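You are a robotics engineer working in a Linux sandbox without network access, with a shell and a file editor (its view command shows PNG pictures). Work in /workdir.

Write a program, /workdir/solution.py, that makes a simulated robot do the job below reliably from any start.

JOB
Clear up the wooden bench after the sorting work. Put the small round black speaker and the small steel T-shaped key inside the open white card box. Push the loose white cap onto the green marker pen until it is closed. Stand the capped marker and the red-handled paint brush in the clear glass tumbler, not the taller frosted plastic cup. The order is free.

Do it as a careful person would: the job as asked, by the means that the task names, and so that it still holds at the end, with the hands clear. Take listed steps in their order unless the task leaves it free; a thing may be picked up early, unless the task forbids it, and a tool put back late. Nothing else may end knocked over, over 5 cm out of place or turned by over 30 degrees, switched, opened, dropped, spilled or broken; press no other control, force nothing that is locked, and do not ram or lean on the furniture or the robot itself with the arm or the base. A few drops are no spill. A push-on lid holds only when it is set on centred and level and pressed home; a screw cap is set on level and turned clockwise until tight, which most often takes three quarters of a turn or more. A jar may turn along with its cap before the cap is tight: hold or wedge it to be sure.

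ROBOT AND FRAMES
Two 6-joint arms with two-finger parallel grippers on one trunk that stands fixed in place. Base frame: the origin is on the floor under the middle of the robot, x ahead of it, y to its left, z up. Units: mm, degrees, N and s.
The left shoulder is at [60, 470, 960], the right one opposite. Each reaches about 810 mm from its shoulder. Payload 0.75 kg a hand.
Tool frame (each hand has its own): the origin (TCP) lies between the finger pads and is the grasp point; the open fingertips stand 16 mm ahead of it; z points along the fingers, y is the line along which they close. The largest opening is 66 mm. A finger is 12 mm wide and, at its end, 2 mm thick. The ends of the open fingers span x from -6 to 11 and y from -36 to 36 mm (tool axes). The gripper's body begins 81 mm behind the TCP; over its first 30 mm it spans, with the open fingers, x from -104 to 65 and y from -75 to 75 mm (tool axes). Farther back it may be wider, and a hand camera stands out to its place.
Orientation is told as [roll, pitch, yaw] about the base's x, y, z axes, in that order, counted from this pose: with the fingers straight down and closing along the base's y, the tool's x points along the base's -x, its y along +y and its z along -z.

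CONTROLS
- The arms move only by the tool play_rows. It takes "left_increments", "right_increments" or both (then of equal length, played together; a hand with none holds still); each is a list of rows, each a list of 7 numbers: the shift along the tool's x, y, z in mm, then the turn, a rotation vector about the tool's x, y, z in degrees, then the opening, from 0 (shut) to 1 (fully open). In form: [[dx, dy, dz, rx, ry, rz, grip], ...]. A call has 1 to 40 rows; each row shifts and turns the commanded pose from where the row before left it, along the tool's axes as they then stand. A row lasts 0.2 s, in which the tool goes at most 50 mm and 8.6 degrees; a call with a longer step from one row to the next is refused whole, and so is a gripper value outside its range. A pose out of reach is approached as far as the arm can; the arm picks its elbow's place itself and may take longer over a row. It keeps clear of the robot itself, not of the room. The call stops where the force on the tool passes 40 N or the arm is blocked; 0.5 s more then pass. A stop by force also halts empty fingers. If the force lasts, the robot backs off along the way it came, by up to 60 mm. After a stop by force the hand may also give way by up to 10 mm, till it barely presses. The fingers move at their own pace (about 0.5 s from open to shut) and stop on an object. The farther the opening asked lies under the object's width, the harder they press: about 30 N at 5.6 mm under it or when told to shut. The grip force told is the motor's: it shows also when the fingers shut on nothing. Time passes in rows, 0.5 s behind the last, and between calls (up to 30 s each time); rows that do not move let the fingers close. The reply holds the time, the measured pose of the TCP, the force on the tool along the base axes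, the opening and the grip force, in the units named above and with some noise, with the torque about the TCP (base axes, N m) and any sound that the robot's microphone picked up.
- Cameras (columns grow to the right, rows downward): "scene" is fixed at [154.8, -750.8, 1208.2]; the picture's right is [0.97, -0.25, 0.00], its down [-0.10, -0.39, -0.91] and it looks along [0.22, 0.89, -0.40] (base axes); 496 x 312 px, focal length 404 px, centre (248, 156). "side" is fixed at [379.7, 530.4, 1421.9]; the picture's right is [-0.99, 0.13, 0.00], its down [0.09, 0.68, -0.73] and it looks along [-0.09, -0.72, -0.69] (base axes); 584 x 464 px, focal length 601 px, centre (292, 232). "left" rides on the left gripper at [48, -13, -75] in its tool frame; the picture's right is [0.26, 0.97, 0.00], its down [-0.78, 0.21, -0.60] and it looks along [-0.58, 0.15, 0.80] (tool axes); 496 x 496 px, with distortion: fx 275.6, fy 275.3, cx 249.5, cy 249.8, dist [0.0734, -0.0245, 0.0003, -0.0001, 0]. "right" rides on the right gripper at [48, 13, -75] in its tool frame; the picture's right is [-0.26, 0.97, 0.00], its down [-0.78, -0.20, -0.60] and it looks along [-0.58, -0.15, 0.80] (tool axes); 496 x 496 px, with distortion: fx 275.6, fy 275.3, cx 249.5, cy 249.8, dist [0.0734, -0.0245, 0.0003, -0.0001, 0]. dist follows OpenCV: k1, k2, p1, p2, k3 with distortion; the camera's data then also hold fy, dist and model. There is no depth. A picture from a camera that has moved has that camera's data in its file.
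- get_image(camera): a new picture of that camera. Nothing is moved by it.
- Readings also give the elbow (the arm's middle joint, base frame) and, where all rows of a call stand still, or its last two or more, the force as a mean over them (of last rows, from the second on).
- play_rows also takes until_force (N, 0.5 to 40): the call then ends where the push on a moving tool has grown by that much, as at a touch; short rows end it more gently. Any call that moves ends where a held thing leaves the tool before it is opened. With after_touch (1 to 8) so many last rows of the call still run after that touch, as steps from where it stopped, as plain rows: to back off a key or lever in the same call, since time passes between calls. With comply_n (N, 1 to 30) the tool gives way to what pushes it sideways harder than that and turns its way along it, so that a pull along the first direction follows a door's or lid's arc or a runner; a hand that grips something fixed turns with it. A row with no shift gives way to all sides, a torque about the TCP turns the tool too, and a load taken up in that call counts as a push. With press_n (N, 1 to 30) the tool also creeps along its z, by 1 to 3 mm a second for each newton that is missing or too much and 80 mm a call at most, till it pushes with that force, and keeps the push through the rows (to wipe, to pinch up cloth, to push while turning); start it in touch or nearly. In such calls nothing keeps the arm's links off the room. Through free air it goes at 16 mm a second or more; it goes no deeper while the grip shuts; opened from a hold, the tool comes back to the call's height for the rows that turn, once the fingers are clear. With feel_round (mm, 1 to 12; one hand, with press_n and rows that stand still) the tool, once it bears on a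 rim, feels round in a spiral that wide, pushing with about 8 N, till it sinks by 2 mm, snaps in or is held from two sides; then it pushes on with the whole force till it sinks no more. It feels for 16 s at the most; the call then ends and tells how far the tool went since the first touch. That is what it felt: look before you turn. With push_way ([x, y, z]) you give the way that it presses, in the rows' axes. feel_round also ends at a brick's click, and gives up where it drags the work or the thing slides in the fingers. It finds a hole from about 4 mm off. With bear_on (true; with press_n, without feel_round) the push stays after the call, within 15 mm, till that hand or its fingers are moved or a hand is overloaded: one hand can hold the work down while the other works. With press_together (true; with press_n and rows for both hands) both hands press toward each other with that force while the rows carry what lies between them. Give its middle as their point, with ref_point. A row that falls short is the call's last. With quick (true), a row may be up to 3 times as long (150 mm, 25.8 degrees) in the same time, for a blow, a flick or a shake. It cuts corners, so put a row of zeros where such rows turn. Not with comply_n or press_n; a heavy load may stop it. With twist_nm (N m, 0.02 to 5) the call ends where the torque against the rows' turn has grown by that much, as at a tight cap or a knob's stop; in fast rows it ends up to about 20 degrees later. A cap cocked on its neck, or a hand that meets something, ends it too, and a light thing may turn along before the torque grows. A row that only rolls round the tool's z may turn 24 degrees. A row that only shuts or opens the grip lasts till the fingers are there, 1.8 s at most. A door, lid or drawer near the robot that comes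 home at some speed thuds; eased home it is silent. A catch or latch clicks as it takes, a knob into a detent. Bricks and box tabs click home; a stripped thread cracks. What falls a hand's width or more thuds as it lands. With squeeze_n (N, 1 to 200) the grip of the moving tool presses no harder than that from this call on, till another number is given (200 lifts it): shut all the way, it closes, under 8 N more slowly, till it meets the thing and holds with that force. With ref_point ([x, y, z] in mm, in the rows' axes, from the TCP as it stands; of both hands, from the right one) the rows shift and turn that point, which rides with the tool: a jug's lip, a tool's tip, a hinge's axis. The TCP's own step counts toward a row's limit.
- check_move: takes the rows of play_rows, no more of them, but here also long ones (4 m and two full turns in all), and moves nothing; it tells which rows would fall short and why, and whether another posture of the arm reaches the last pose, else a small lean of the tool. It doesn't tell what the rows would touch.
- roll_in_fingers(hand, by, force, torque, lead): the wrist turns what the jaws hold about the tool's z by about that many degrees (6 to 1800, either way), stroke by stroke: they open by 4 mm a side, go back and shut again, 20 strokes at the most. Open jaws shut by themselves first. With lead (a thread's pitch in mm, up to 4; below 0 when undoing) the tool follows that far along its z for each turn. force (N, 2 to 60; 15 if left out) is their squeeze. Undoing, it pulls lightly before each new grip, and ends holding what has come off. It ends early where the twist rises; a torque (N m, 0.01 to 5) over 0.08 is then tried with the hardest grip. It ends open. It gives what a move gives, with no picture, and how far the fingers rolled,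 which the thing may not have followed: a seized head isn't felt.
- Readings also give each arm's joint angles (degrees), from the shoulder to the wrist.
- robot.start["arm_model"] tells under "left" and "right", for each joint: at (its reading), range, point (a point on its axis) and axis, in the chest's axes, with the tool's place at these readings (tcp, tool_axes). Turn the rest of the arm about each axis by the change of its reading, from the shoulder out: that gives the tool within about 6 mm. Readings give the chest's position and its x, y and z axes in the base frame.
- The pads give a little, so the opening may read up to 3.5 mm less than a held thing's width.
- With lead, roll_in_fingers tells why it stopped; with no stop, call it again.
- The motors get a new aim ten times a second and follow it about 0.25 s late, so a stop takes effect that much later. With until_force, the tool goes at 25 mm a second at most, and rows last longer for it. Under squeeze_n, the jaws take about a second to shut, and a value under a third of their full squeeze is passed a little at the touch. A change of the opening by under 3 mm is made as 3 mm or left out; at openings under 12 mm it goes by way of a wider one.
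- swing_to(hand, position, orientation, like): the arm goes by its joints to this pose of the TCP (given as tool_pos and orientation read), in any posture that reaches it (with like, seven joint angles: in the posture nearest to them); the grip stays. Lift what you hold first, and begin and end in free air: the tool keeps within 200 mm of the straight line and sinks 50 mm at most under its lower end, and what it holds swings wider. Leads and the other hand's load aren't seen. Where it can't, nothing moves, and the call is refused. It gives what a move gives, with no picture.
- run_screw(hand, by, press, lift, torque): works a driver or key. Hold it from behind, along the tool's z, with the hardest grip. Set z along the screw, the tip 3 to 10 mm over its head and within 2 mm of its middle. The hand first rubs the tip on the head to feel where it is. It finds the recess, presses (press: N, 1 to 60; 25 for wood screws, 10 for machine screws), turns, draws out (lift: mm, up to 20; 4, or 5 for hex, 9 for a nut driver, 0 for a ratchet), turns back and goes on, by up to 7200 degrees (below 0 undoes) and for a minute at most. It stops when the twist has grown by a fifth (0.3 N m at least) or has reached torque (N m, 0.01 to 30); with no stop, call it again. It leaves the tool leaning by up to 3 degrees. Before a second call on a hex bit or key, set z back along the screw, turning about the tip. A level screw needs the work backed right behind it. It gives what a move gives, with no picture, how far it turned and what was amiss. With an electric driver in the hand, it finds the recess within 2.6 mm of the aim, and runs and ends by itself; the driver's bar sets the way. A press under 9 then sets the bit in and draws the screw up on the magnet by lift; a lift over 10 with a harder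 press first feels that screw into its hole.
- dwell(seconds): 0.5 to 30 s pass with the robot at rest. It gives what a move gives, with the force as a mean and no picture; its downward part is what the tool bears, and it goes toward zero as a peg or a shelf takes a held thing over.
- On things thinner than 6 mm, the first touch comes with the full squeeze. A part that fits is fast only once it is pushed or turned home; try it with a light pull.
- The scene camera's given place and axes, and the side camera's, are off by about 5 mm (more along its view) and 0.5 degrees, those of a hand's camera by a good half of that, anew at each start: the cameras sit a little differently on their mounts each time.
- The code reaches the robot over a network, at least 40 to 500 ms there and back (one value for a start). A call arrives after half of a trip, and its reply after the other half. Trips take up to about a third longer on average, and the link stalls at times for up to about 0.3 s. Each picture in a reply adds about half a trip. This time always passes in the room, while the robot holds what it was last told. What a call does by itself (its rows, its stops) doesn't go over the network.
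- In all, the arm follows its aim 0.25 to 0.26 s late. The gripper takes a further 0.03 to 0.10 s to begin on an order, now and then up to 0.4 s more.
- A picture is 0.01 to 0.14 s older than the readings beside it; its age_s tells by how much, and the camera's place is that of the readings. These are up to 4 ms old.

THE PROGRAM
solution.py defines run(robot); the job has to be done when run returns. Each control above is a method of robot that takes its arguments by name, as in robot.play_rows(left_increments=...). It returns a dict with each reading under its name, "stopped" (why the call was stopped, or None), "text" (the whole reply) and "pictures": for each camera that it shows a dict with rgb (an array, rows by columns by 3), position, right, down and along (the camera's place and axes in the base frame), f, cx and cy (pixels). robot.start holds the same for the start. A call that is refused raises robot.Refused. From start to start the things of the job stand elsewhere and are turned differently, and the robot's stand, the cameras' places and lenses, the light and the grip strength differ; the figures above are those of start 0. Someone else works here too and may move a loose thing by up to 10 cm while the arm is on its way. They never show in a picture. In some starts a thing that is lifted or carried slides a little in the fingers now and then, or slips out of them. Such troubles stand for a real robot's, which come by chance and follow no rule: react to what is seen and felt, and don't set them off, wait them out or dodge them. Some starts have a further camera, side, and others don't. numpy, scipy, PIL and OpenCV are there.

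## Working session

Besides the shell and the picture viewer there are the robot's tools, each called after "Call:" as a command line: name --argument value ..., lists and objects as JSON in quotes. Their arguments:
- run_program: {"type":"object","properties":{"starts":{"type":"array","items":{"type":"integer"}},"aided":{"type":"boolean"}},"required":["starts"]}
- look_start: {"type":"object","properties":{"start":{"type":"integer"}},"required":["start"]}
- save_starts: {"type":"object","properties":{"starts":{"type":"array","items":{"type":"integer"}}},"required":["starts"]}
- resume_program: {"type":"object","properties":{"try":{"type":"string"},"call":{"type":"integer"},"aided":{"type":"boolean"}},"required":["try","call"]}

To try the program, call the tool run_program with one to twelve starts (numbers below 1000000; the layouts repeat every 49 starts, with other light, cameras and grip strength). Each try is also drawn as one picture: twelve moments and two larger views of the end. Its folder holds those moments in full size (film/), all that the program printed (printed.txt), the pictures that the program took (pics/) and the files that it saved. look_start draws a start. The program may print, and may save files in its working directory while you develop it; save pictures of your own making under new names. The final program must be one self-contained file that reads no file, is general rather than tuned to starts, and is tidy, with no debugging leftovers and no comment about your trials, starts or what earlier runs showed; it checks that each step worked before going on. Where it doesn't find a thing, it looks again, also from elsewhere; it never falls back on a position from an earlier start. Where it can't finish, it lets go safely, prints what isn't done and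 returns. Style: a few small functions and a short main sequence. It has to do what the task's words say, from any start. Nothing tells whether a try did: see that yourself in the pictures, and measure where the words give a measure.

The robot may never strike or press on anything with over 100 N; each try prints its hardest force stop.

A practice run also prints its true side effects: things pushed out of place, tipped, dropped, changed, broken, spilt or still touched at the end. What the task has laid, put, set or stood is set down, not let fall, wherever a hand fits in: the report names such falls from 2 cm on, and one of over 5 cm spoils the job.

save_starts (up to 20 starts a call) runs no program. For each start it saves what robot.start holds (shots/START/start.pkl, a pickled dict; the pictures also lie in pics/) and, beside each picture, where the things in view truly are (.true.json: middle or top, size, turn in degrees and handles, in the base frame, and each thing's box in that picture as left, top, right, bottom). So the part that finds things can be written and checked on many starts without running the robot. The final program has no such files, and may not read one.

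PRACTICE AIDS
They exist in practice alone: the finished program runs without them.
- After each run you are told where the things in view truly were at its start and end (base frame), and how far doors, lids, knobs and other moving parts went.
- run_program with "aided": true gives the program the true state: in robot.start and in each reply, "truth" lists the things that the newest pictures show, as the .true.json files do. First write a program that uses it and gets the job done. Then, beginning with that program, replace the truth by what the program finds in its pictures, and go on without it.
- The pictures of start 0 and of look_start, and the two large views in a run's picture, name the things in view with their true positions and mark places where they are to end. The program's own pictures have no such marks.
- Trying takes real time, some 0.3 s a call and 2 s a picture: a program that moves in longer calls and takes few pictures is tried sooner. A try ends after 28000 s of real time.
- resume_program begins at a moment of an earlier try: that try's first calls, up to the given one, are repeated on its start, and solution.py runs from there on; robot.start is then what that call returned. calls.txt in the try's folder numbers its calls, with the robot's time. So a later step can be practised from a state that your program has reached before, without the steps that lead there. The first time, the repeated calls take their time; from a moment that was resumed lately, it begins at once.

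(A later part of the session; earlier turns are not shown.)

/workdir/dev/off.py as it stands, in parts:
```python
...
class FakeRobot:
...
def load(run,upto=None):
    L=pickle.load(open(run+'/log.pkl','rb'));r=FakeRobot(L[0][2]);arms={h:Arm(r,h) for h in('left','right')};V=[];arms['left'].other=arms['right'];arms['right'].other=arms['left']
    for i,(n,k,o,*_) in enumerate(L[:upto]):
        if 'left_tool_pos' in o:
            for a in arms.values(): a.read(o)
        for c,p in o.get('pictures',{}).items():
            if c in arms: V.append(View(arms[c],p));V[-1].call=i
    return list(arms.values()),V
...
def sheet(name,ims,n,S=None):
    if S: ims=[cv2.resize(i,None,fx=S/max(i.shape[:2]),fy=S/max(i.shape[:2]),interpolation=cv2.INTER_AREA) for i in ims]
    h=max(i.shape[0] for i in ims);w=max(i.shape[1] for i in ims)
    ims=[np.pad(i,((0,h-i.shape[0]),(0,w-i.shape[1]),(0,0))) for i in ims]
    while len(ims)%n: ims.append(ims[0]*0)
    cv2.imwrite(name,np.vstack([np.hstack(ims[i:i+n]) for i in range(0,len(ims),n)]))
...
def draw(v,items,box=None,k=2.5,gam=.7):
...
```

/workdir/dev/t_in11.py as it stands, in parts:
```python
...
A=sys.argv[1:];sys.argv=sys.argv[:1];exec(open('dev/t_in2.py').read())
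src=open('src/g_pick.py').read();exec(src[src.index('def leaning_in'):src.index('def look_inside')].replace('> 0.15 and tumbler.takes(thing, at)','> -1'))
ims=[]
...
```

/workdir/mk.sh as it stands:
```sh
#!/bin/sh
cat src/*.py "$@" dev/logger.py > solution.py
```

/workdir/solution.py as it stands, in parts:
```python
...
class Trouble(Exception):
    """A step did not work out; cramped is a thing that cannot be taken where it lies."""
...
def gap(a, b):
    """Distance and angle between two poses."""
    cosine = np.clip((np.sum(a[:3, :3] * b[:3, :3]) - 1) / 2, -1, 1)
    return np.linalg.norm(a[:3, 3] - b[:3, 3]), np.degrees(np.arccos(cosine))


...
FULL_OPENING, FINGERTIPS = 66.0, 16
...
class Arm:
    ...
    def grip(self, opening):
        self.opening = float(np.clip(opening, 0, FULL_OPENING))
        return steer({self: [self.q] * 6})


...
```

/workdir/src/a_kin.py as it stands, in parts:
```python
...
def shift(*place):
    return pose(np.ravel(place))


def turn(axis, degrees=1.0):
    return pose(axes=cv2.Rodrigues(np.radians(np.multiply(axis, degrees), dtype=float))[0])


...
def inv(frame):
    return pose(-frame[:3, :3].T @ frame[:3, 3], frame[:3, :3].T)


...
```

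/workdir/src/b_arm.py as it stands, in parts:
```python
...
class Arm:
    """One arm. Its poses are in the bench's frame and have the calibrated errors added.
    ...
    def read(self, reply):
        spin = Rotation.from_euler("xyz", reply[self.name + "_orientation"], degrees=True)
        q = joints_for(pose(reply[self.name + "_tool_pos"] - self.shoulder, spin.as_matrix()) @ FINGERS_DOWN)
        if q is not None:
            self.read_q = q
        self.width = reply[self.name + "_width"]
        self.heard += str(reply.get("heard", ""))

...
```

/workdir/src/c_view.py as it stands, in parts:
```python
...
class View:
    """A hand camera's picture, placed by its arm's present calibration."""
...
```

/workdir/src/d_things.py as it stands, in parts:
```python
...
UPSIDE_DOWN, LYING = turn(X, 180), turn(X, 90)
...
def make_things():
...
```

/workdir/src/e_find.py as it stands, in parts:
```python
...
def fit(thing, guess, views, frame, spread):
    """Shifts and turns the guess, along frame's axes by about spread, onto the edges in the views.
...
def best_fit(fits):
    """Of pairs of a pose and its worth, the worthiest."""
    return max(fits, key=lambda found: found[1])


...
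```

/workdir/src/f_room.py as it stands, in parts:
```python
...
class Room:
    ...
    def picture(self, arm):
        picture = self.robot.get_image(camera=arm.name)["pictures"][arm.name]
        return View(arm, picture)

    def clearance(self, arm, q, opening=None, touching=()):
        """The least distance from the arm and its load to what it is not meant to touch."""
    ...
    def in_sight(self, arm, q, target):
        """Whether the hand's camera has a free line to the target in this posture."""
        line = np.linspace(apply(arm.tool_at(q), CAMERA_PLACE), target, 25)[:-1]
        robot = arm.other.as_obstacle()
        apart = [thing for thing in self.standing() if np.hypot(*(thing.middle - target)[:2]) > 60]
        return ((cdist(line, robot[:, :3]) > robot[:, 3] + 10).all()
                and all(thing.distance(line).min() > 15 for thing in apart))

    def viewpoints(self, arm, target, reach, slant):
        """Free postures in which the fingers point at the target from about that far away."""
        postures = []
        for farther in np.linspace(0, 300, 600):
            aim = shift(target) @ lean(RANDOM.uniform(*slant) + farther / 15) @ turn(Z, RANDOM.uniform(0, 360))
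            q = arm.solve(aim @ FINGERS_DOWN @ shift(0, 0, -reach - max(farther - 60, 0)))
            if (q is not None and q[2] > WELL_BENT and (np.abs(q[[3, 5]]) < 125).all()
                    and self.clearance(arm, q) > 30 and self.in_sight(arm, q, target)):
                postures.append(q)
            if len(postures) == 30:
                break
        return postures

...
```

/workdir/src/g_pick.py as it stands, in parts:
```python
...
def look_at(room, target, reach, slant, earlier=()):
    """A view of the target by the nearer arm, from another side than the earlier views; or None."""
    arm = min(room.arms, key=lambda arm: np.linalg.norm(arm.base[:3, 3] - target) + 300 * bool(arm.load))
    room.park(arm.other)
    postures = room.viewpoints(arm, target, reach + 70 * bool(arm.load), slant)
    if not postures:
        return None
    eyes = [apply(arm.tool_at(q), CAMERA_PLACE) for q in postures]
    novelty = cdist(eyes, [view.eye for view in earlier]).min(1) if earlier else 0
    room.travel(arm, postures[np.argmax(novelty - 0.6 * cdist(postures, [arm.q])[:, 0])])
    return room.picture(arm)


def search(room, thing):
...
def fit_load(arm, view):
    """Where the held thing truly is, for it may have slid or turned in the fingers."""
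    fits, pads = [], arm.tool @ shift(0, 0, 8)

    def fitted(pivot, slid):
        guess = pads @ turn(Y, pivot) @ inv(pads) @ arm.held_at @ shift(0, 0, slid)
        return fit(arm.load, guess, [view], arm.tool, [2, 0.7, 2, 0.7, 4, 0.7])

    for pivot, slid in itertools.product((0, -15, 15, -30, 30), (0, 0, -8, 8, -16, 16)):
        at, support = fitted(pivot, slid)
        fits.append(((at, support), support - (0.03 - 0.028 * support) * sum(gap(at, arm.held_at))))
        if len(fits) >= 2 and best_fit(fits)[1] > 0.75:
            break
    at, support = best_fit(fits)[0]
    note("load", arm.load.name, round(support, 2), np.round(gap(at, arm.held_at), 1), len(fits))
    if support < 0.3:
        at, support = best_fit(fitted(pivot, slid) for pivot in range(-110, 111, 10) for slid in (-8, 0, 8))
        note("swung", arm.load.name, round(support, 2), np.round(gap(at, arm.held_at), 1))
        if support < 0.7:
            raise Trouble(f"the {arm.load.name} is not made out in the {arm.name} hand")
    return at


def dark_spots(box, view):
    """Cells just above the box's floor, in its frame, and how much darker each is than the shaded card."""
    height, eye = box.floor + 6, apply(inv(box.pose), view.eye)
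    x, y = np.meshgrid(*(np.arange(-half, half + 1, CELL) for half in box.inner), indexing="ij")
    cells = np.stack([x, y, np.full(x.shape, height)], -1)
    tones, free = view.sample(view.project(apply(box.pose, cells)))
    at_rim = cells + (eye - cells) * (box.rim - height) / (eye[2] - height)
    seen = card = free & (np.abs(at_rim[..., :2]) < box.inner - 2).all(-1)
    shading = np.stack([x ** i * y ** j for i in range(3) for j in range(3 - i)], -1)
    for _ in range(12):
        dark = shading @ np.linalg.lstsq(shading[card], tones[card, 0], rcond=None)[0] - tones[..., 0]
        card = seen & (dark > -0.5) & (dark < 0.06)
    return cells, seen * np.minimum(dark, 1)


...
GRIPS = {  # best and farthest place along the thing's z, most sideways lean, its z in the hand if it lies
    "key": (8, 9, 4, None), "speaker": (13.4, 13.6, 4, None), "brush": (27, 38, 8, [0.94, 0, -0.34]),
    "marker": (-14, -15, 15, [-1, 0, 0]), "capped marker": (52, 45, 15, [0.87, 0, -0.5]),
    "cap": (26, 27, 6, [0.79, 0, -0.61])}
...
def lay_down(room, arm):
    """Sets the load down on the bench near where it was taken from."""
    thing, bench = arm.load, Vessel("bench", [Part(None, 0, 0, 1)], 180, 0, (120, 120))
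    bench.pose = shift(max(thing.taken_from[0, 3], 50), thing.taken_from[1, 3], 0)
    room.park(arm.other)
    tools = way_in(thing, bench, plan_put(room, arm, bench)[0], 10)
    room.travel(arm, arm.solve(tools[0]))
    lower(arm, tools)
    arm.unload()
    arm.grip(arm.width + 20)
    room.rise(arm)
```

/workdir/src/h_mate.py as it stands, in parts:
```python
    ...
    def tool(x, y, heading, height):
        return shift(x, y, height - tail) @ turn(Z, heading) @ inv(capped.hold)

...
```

```bash
cd /workdir && export OMP_NUM_THREADS=1 && cat > dev/t_swing.py <<'EOF'
exec(open('dev/off.py').read())
def note(*a): print(*a)
import json
run=sorted(glob.glob('runs/034_start180'))[0]
L=pickle.load(open(run+'/log.pkl','rb'));r=FakeRobot(L[0][2]);arms={h:Arm(r,h) for h in('left','right')};arms['left'].other=arms['right'];arms['right'].other=arms['left']
arm=arms['left'];arm.width=16.5;T={t.name:t for t in make_things()};arm.load=T['capped marker']
pic=dict(L[0][2]['pictures']['left']);ims=[]
for n in ('197','199','202','236'):
  for tilt in (-15,15):
    pic['rgb']=cv2.imread('runs/035_start190/pics/%s_left.png'%n)[:,:,::-1]
    arm.load.hold=shift(0,0,4)@turn(Y,tilt)@UPSIDE_DOWN@shift(0,0,-55)
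    v=View(arm,pic);t=time.time()
    try: at=fit_load(arm,v);ims.append(cv2.resize(draw(v,[(arm.load,at,(255,0,255))],248,1.5,1),(450,450)));print((inv(arm.tool)@at)[:3,2],time.time()-t)
    except Trouble as e: print(e)
sheet('v/p.png',ims,4)
EOF
python3 dev/t_swing.py
```

```text
load capped marker 0.61 [15.1 13.8] 30
[ 0.48  0.   -0.88] 0.41394829750061035
load capped marker 0.91 [48.  47.6] 30
[-0.89 -0.02 -0.46] 0.5064985752105713
load capped marker 0.54 [17.5 13.4] 30
[ 0.47 -0.02 -0.88] 0.41776013374328613
load capped marker 0.36 [4.2 3.4] 30
[-0.29 -0.05 -0.96] 0.5126602649688721
load capped marker 0.5 [11.9 12.8] 30
[ 0.47 -0.02 -0.88] 0.5293002128601074
load capped marker 0.97 [46.9 46.6] 30
[-0.88 -0.01 -0.48] 0.5951342582702637
load capped marker 0.57 [11.7 10.9] 30
[ 0.44  0.01 -0.9 ] 0.47458863258361816
load capped marker 0.02 [3.9 2. ] 30
swung capped marker 0.94 [62.  75.2]
[ 0.87 -0.01 -0.5 ] 1.8717553615570068
```

View /workdir/v/p.png

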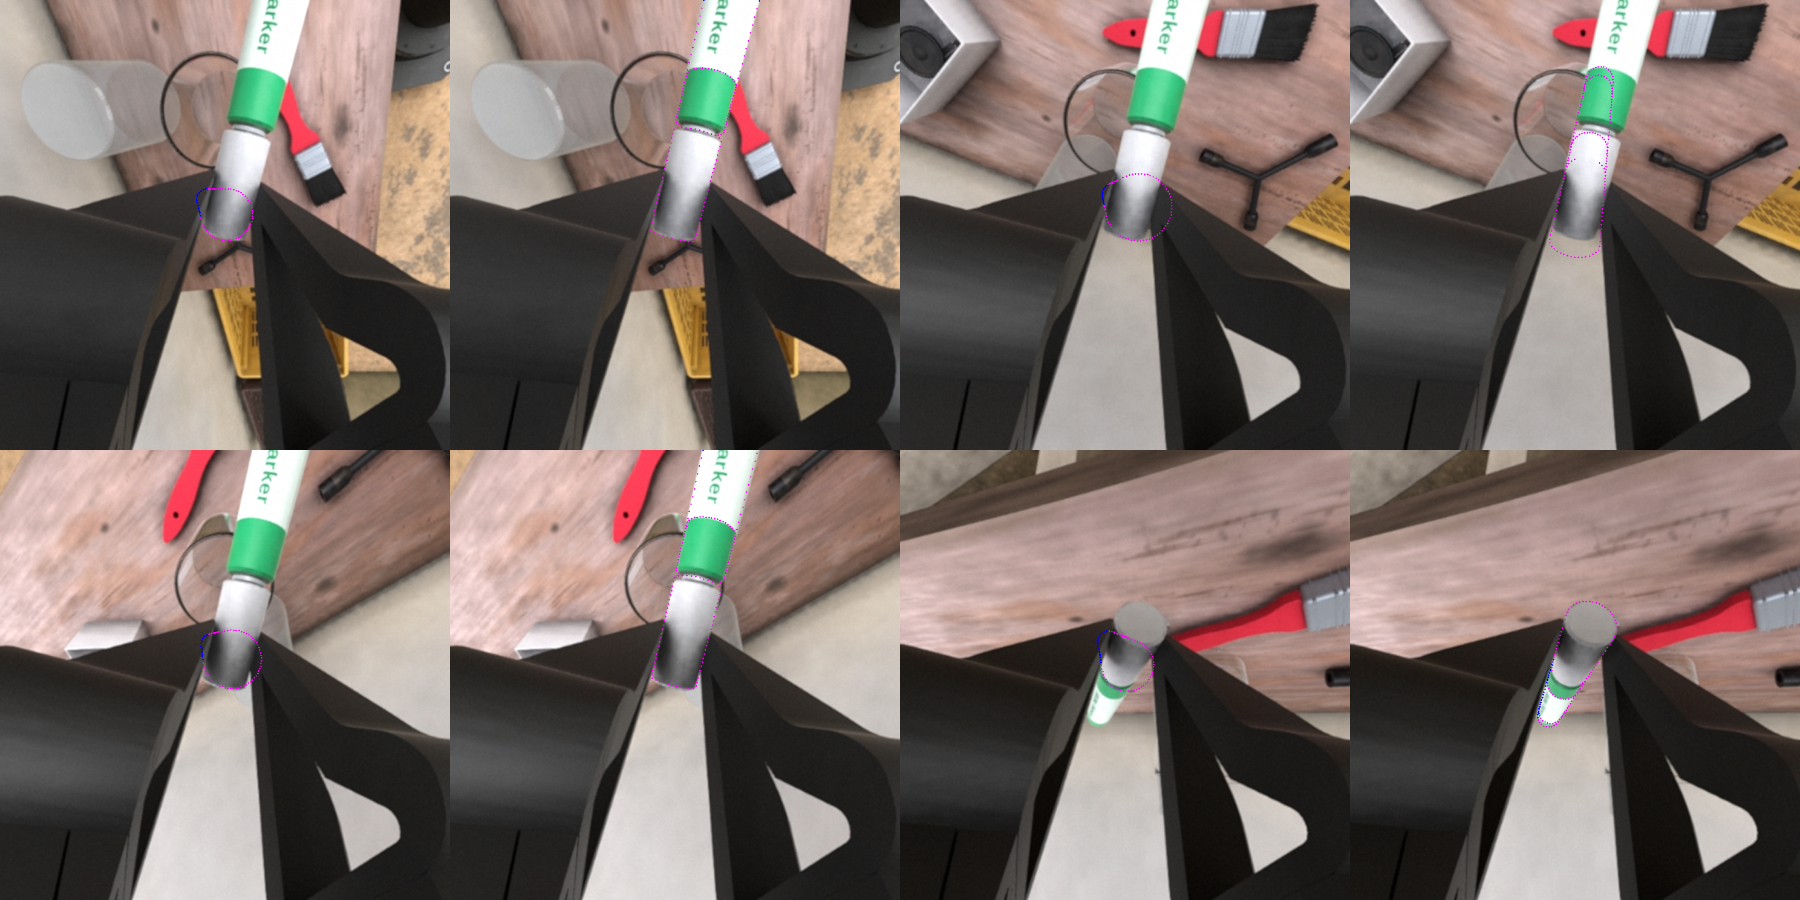

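```bash
cd /workdir && for n in key speaker marker cap "capped marker" brush; do echo "$n: n=$(cat runs/03[34]_*/notes.txt runs/02[78]_*/notes.txt | grep -c "^[0-9]* load $n [0-9]") $(cat runs/03[34]_*/notes.txt runs/02[78]_*/notes.txt | grep "^[0-9]* load $n [0-9]" | sed "s/.*load $n //" | cut -d' ' -f1 | sort -n | head -22 | tr '\n' ' ')"; done; grep -H "^[0-9]* load" runs/03[34]_*/notes.txt | awk '{for(i=3;i<=NF;i++) if($i ~ /^[01]\.[0-9]+$/){ if($i<0.72) print; break}}' | head -40
```

```text
key: n=99 0.46 0.46 0.47 0.48 0.5 0.52 0.55 0.57 0.57 0.58 0.61 0.61 0.61 0.62 0.63 0.63 0.63 0.63 0.65 0.65 0.65 0.66 
speaker: n=92 0.85 0.86 0.87 0.87 0.87 0.88 0.89 0.9 0.9 0.9 0.91 0.91 0.91 0.91 0.92 0.92 0.92 0.92 0.92 0.92 0.92 0.92 
marker: n=98 0.65 0.68 0.71 0.75 0.76 0.76 0.77 0.78 0.78 0.79 0.79 0.79 0.79 0.79 0.8 0.8 0.8 0.8 0.81 0.82 0.82 0.82 
cap: n=93 0.76 0.82 0.84 0.85 0.85 0.85 0.87 0.88 0.88 0.89 0.9 0.9 0.91 0.92 0.92 0.92 0.93 0.93 0.93 0.93 0.93 0.94 
capped marker: n=53 0.72 0.75 0.8 0.82 0.83 0.85 0.85 0.85 0.87 0.87 0.87 0.88 0.89 0.9 0.9 0.9 0.9 0.91 0.91 0.91 0.92 0.92 
brush: n=97 0.77 0.79 0.79 0.8 0.8 0.81 0.81 0.81 0.81 0.82 0.83 0.83 0.84 0.84 0.84 0.85 0.85 0.86 0.86 0.86 0.86 0.86 
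runs/033_start165/notes.txt:139 load marker 0.65 [1.7 1.3] 30
runs/033_start169/notes.txt:77 load key 0.69 [3.5 1.6] 30
runs/033_start170/notes.txt:79 load key 0.69 [1.  1.3] 30
runs/033_start170/notes.txt:81 load key 0.61 [4.9 1.1] 30
runs/033_start170/notes.txt:135 load marker 0.68 [2.6 1.4] 30
runs/033_start172/notes.txt:103 load key 0.69 [4.8 2.6] 30
runs/033_start174/notes.txt:74 load key 0.67 [2.7 6.2] 30
runs/033_start174/notes.txt:76 load key 0.69 [3.8 1.1] 30
runs/033_start175/notes.txt:76 load key 0.65 [2.  1.1] 30
runs/033_start175/notes.txt:79 load key 0.48 [16.3 16. ] 30
runs/033_start175/notes.txt:82 load key 0.52 [13.5 19. ] 30
runs/033_start176/notes.txt:75 load key 0.67 [3.4 1.8] 30
runs/033_start176/notes.txt:77 load key 0.46 [13.7  2.9] 30
runs/033_start177/notes.txt:137 load marker 0.71 [2.7 1.3] 30
```

```bash
cd /workdir && export OMP_NUM_THREADS=1 && cat > dev/t_swing2.py <<'EOF'
exec(open('dev/off.py').read())
def note(*a): pass
T={t.name:t for t in make_things()};R={}
for run in sorted(glob.glob('runs/034_*'))[int(sys.argv[1])::2]:
    L=pickle.load(open(run+'/log.pkl','rb'));r=FakeRobot(L[0][2]);arms={h:Arm(r,h) for h in('left','right')};arms['left'].other=arms['right'];arms['right'].other=arms['left']
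    ev={}
    for l in open(run+'/notes.txt'):
        m=re.match(r'(\d+) load (\D+) (\d)',l)
        if m: ev.setdefault(m[2],[]).append(int(m[1]))
    for n,cs in ev.items():
      for c in (cs[:1] if n in('cap','marker') else cs[-1:]):
        for k,kw,o in L[:c+1]:
            if 'left_tool_pos' in o:
                for a in arms.values(): a.read(o)
        arm=arms[L[c][1]['camera']];arm.load=th=T[n];th.hold=np.eye(4);v=View(arm,L[c][2]['pictures'][arm.name])
        along,_,_,way=GRIPS[n];out=[]
        for p in range(-180,180,10):
          for slid in (-8,0,8):
            g=arm.tool@shift(0,0,4)@turn(Y,p)@shift(0,0,slid-along)
            out.append(fit(th,g,[v],arm.tool,[2,.7,2,.7,4,.7]))
        b=best_fit(out);w=best_fit([o for o in out if o[0][:3,2]@b[0][:3,2]<.9]);arm.load=None
        R.setdefault(n,[]).append((b[1],w[1]))
for n in R: print(n,np.array(R[n]).T.round(2).tolist())
EOF
(python3 dev/t_swing2.py 0 > /tmp/a.txt 2>&1 &) ; python3 dev/t_swing2.py 1; sleep 8; cat /tmp/a.txt
```

```text
key [[0.89, 0.98, 0.79, 0.71, 0.97, 0.71], [0.71, 0.88, 0.64, 0.55, 0.93, 0.69]]
speaker [[0.98, 0.98, 0.97, 1.0, 0.99, 0.94], [0.98, 0.98, 0.95, 1.0, 0.99, 0.92]]
marker [[0.9, 0.99, 0.96, 0.98, 1.0, 1.0], [0.52, 0.52, 0.52, 0.49, 0.56, 0.5]]
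cap [[0.81, 1.0, 1.0, 0.94, 0.91, 1.0], [0.75, 0.85, 0.83, 0.75, 0.73, 0.73]]
capped marker [[0.8, 0.93, 0.91, 0.86, 0.86, 0.95], [0.58, 0.83, 0.77, 0.56, 0.7, 0.62]]
brush [[0.39, 0.27, 0.47, 0.55, 0.37, 0.45], [0.32, 0.17, 0.22, 0.28, 0.26, 0.12]]
key [[0.79, 0.7, 0.76, 0.82, 0.9, 0.85], [0.59, 0.7, 0.7, 0.65, 0.65, 0.73]]
speaker [[1.0, 0.96, 1.0, 0.98, 0.95, 0.98], [0.98, 0.96, 0.99, 0.98, 0.95, 0.97]]
marker [[0.67, 0.97, 0.98, 0.97, 0.68, 0.98], [0.62, 0.57, 0.52, 0.49, 0.49, 0.49]]
cap [[1.0, 1.0, 1.0, 0.99, 1.0, 0.93], [0.82, 0.73, 0.73, 0.69, 0.86, 0.63]]
capped marker [[0.92, 0.9, 0.92, 0.93, 0.96, 0.93], [0.63, 0.4, 0.71, 0.38, 0.67, 0.57]]
brush [[0.28, 0.42, 0.31, 0.43, 0.32, 0.32], [0.08, 0.23, 0.23, 0.17, 0.17, 0.16]]
```

```bash
cd /workdir && export OMP_NUM_THREADS=1 && python3 - <<'EOF'
s=open('src/g_pick.py').read()
old=s[s.index("    if support < 0.3:\n        at, support = best_fit(fitted"):s.index('def dark_spots')]
new='''    if support < 0.7 and arm.load.half[2] > 40:  # a long thing can swing far round
        swung = best_fit(fitted(pivot, slid) for pivot in range(-110, 111, 10) for slid in (-8, 0, 8))
        note("swung", arm.load.name, round(swung[1], 2), np.round(gap(swung[0], arm.held_at), 1))
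        if swung[1] > 0.85:
            return swung[0]
    if support < 0.3:
        raise Trouble(f"the {arm.load.name} is not made out in the {arm.name} hand")
    return at


'''
s=s.replace(old,new)
s=s.replace('''cdist(postures, [arm.q])[:, 0])])
    return room.picture(arm)''','''cdist(postures, [arm.q])[:, 0])])
    if not arm.load and arm.opening < FULL_OPENING:
        arm.grip(FULL_OPENING)
    return room.picture(arm)''')
s=s.replace("max(thing.taken_from[0, 3], 50)","max(thing.taken_from[0, 3], 65)")
open('src/g_pick.py','w').write(s)
s=open('src/f_room.py').read()
s=s.replace("and self.clearance(arm, q) > 30 and self.in_sight(arm, q, target)):","and self.clearance(arm, q, None if arm.load else FULL_OPENING) > 30\n                    and self.in_sight(arm, q, target)):")
open('src/f_room.py','w').write(s)
EOF
python3 dev/t_swing.py | grep -v '^\[' ; ./mk.sh; python3 -c "import ast;ast.parse(open('solution.py').read())"; awk 'length>118' src/*.py; python3 dev/unused.py; grep -n "arm.opening\b" src/*.py
```

```text
load capped marker 0.61 [15.1 13.8] 30
swung capped marker 0.95 [74.1 79.7]
load capped marker 0.93 [46.6 44.6] 30
load capped marker 0.6 [18.7 15.1] 30
swung capped marker 0.92 [74. 80.]
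load capped marker 0.95 [47.9 48.4] 30
load capped marker 0.56 [17.6 14. ] 30
swung capped marker 0.96 [72.  75.4]
load capped marker 0.96 [45.2 43.7] 30
load capped marker 0.91 [37.4 44.5] 30
load capped marker 0.03 [1.9 1.4] 30
swung capped marker 0.94 [61.9 75. ]
once ['__getitem__', '__getattr__']
undefined set()
run {'k'}
[(23, 'leaning_in'), (24, 'fit'), (24, 'outline'), (25, 'put_cap_on'), (27, 'route'), (28, 'adjust')]
src/b_arm.py:154:        grip = min(arm.opening / FULL_OPENING, 1)
src/f_room.py:37:        balls = arm.balls(q, max(arm.width, arm.opening) if opening is None else opening)
src/g_pick.py:42:    if not arm.load and arm.opening < FULL_OPENING:
src/g_pick.py:282:    arm.opening = FULL_OPENING
src/g_pick.py:285:    arm.opening = thing.width(values[0]) + PLAY
```

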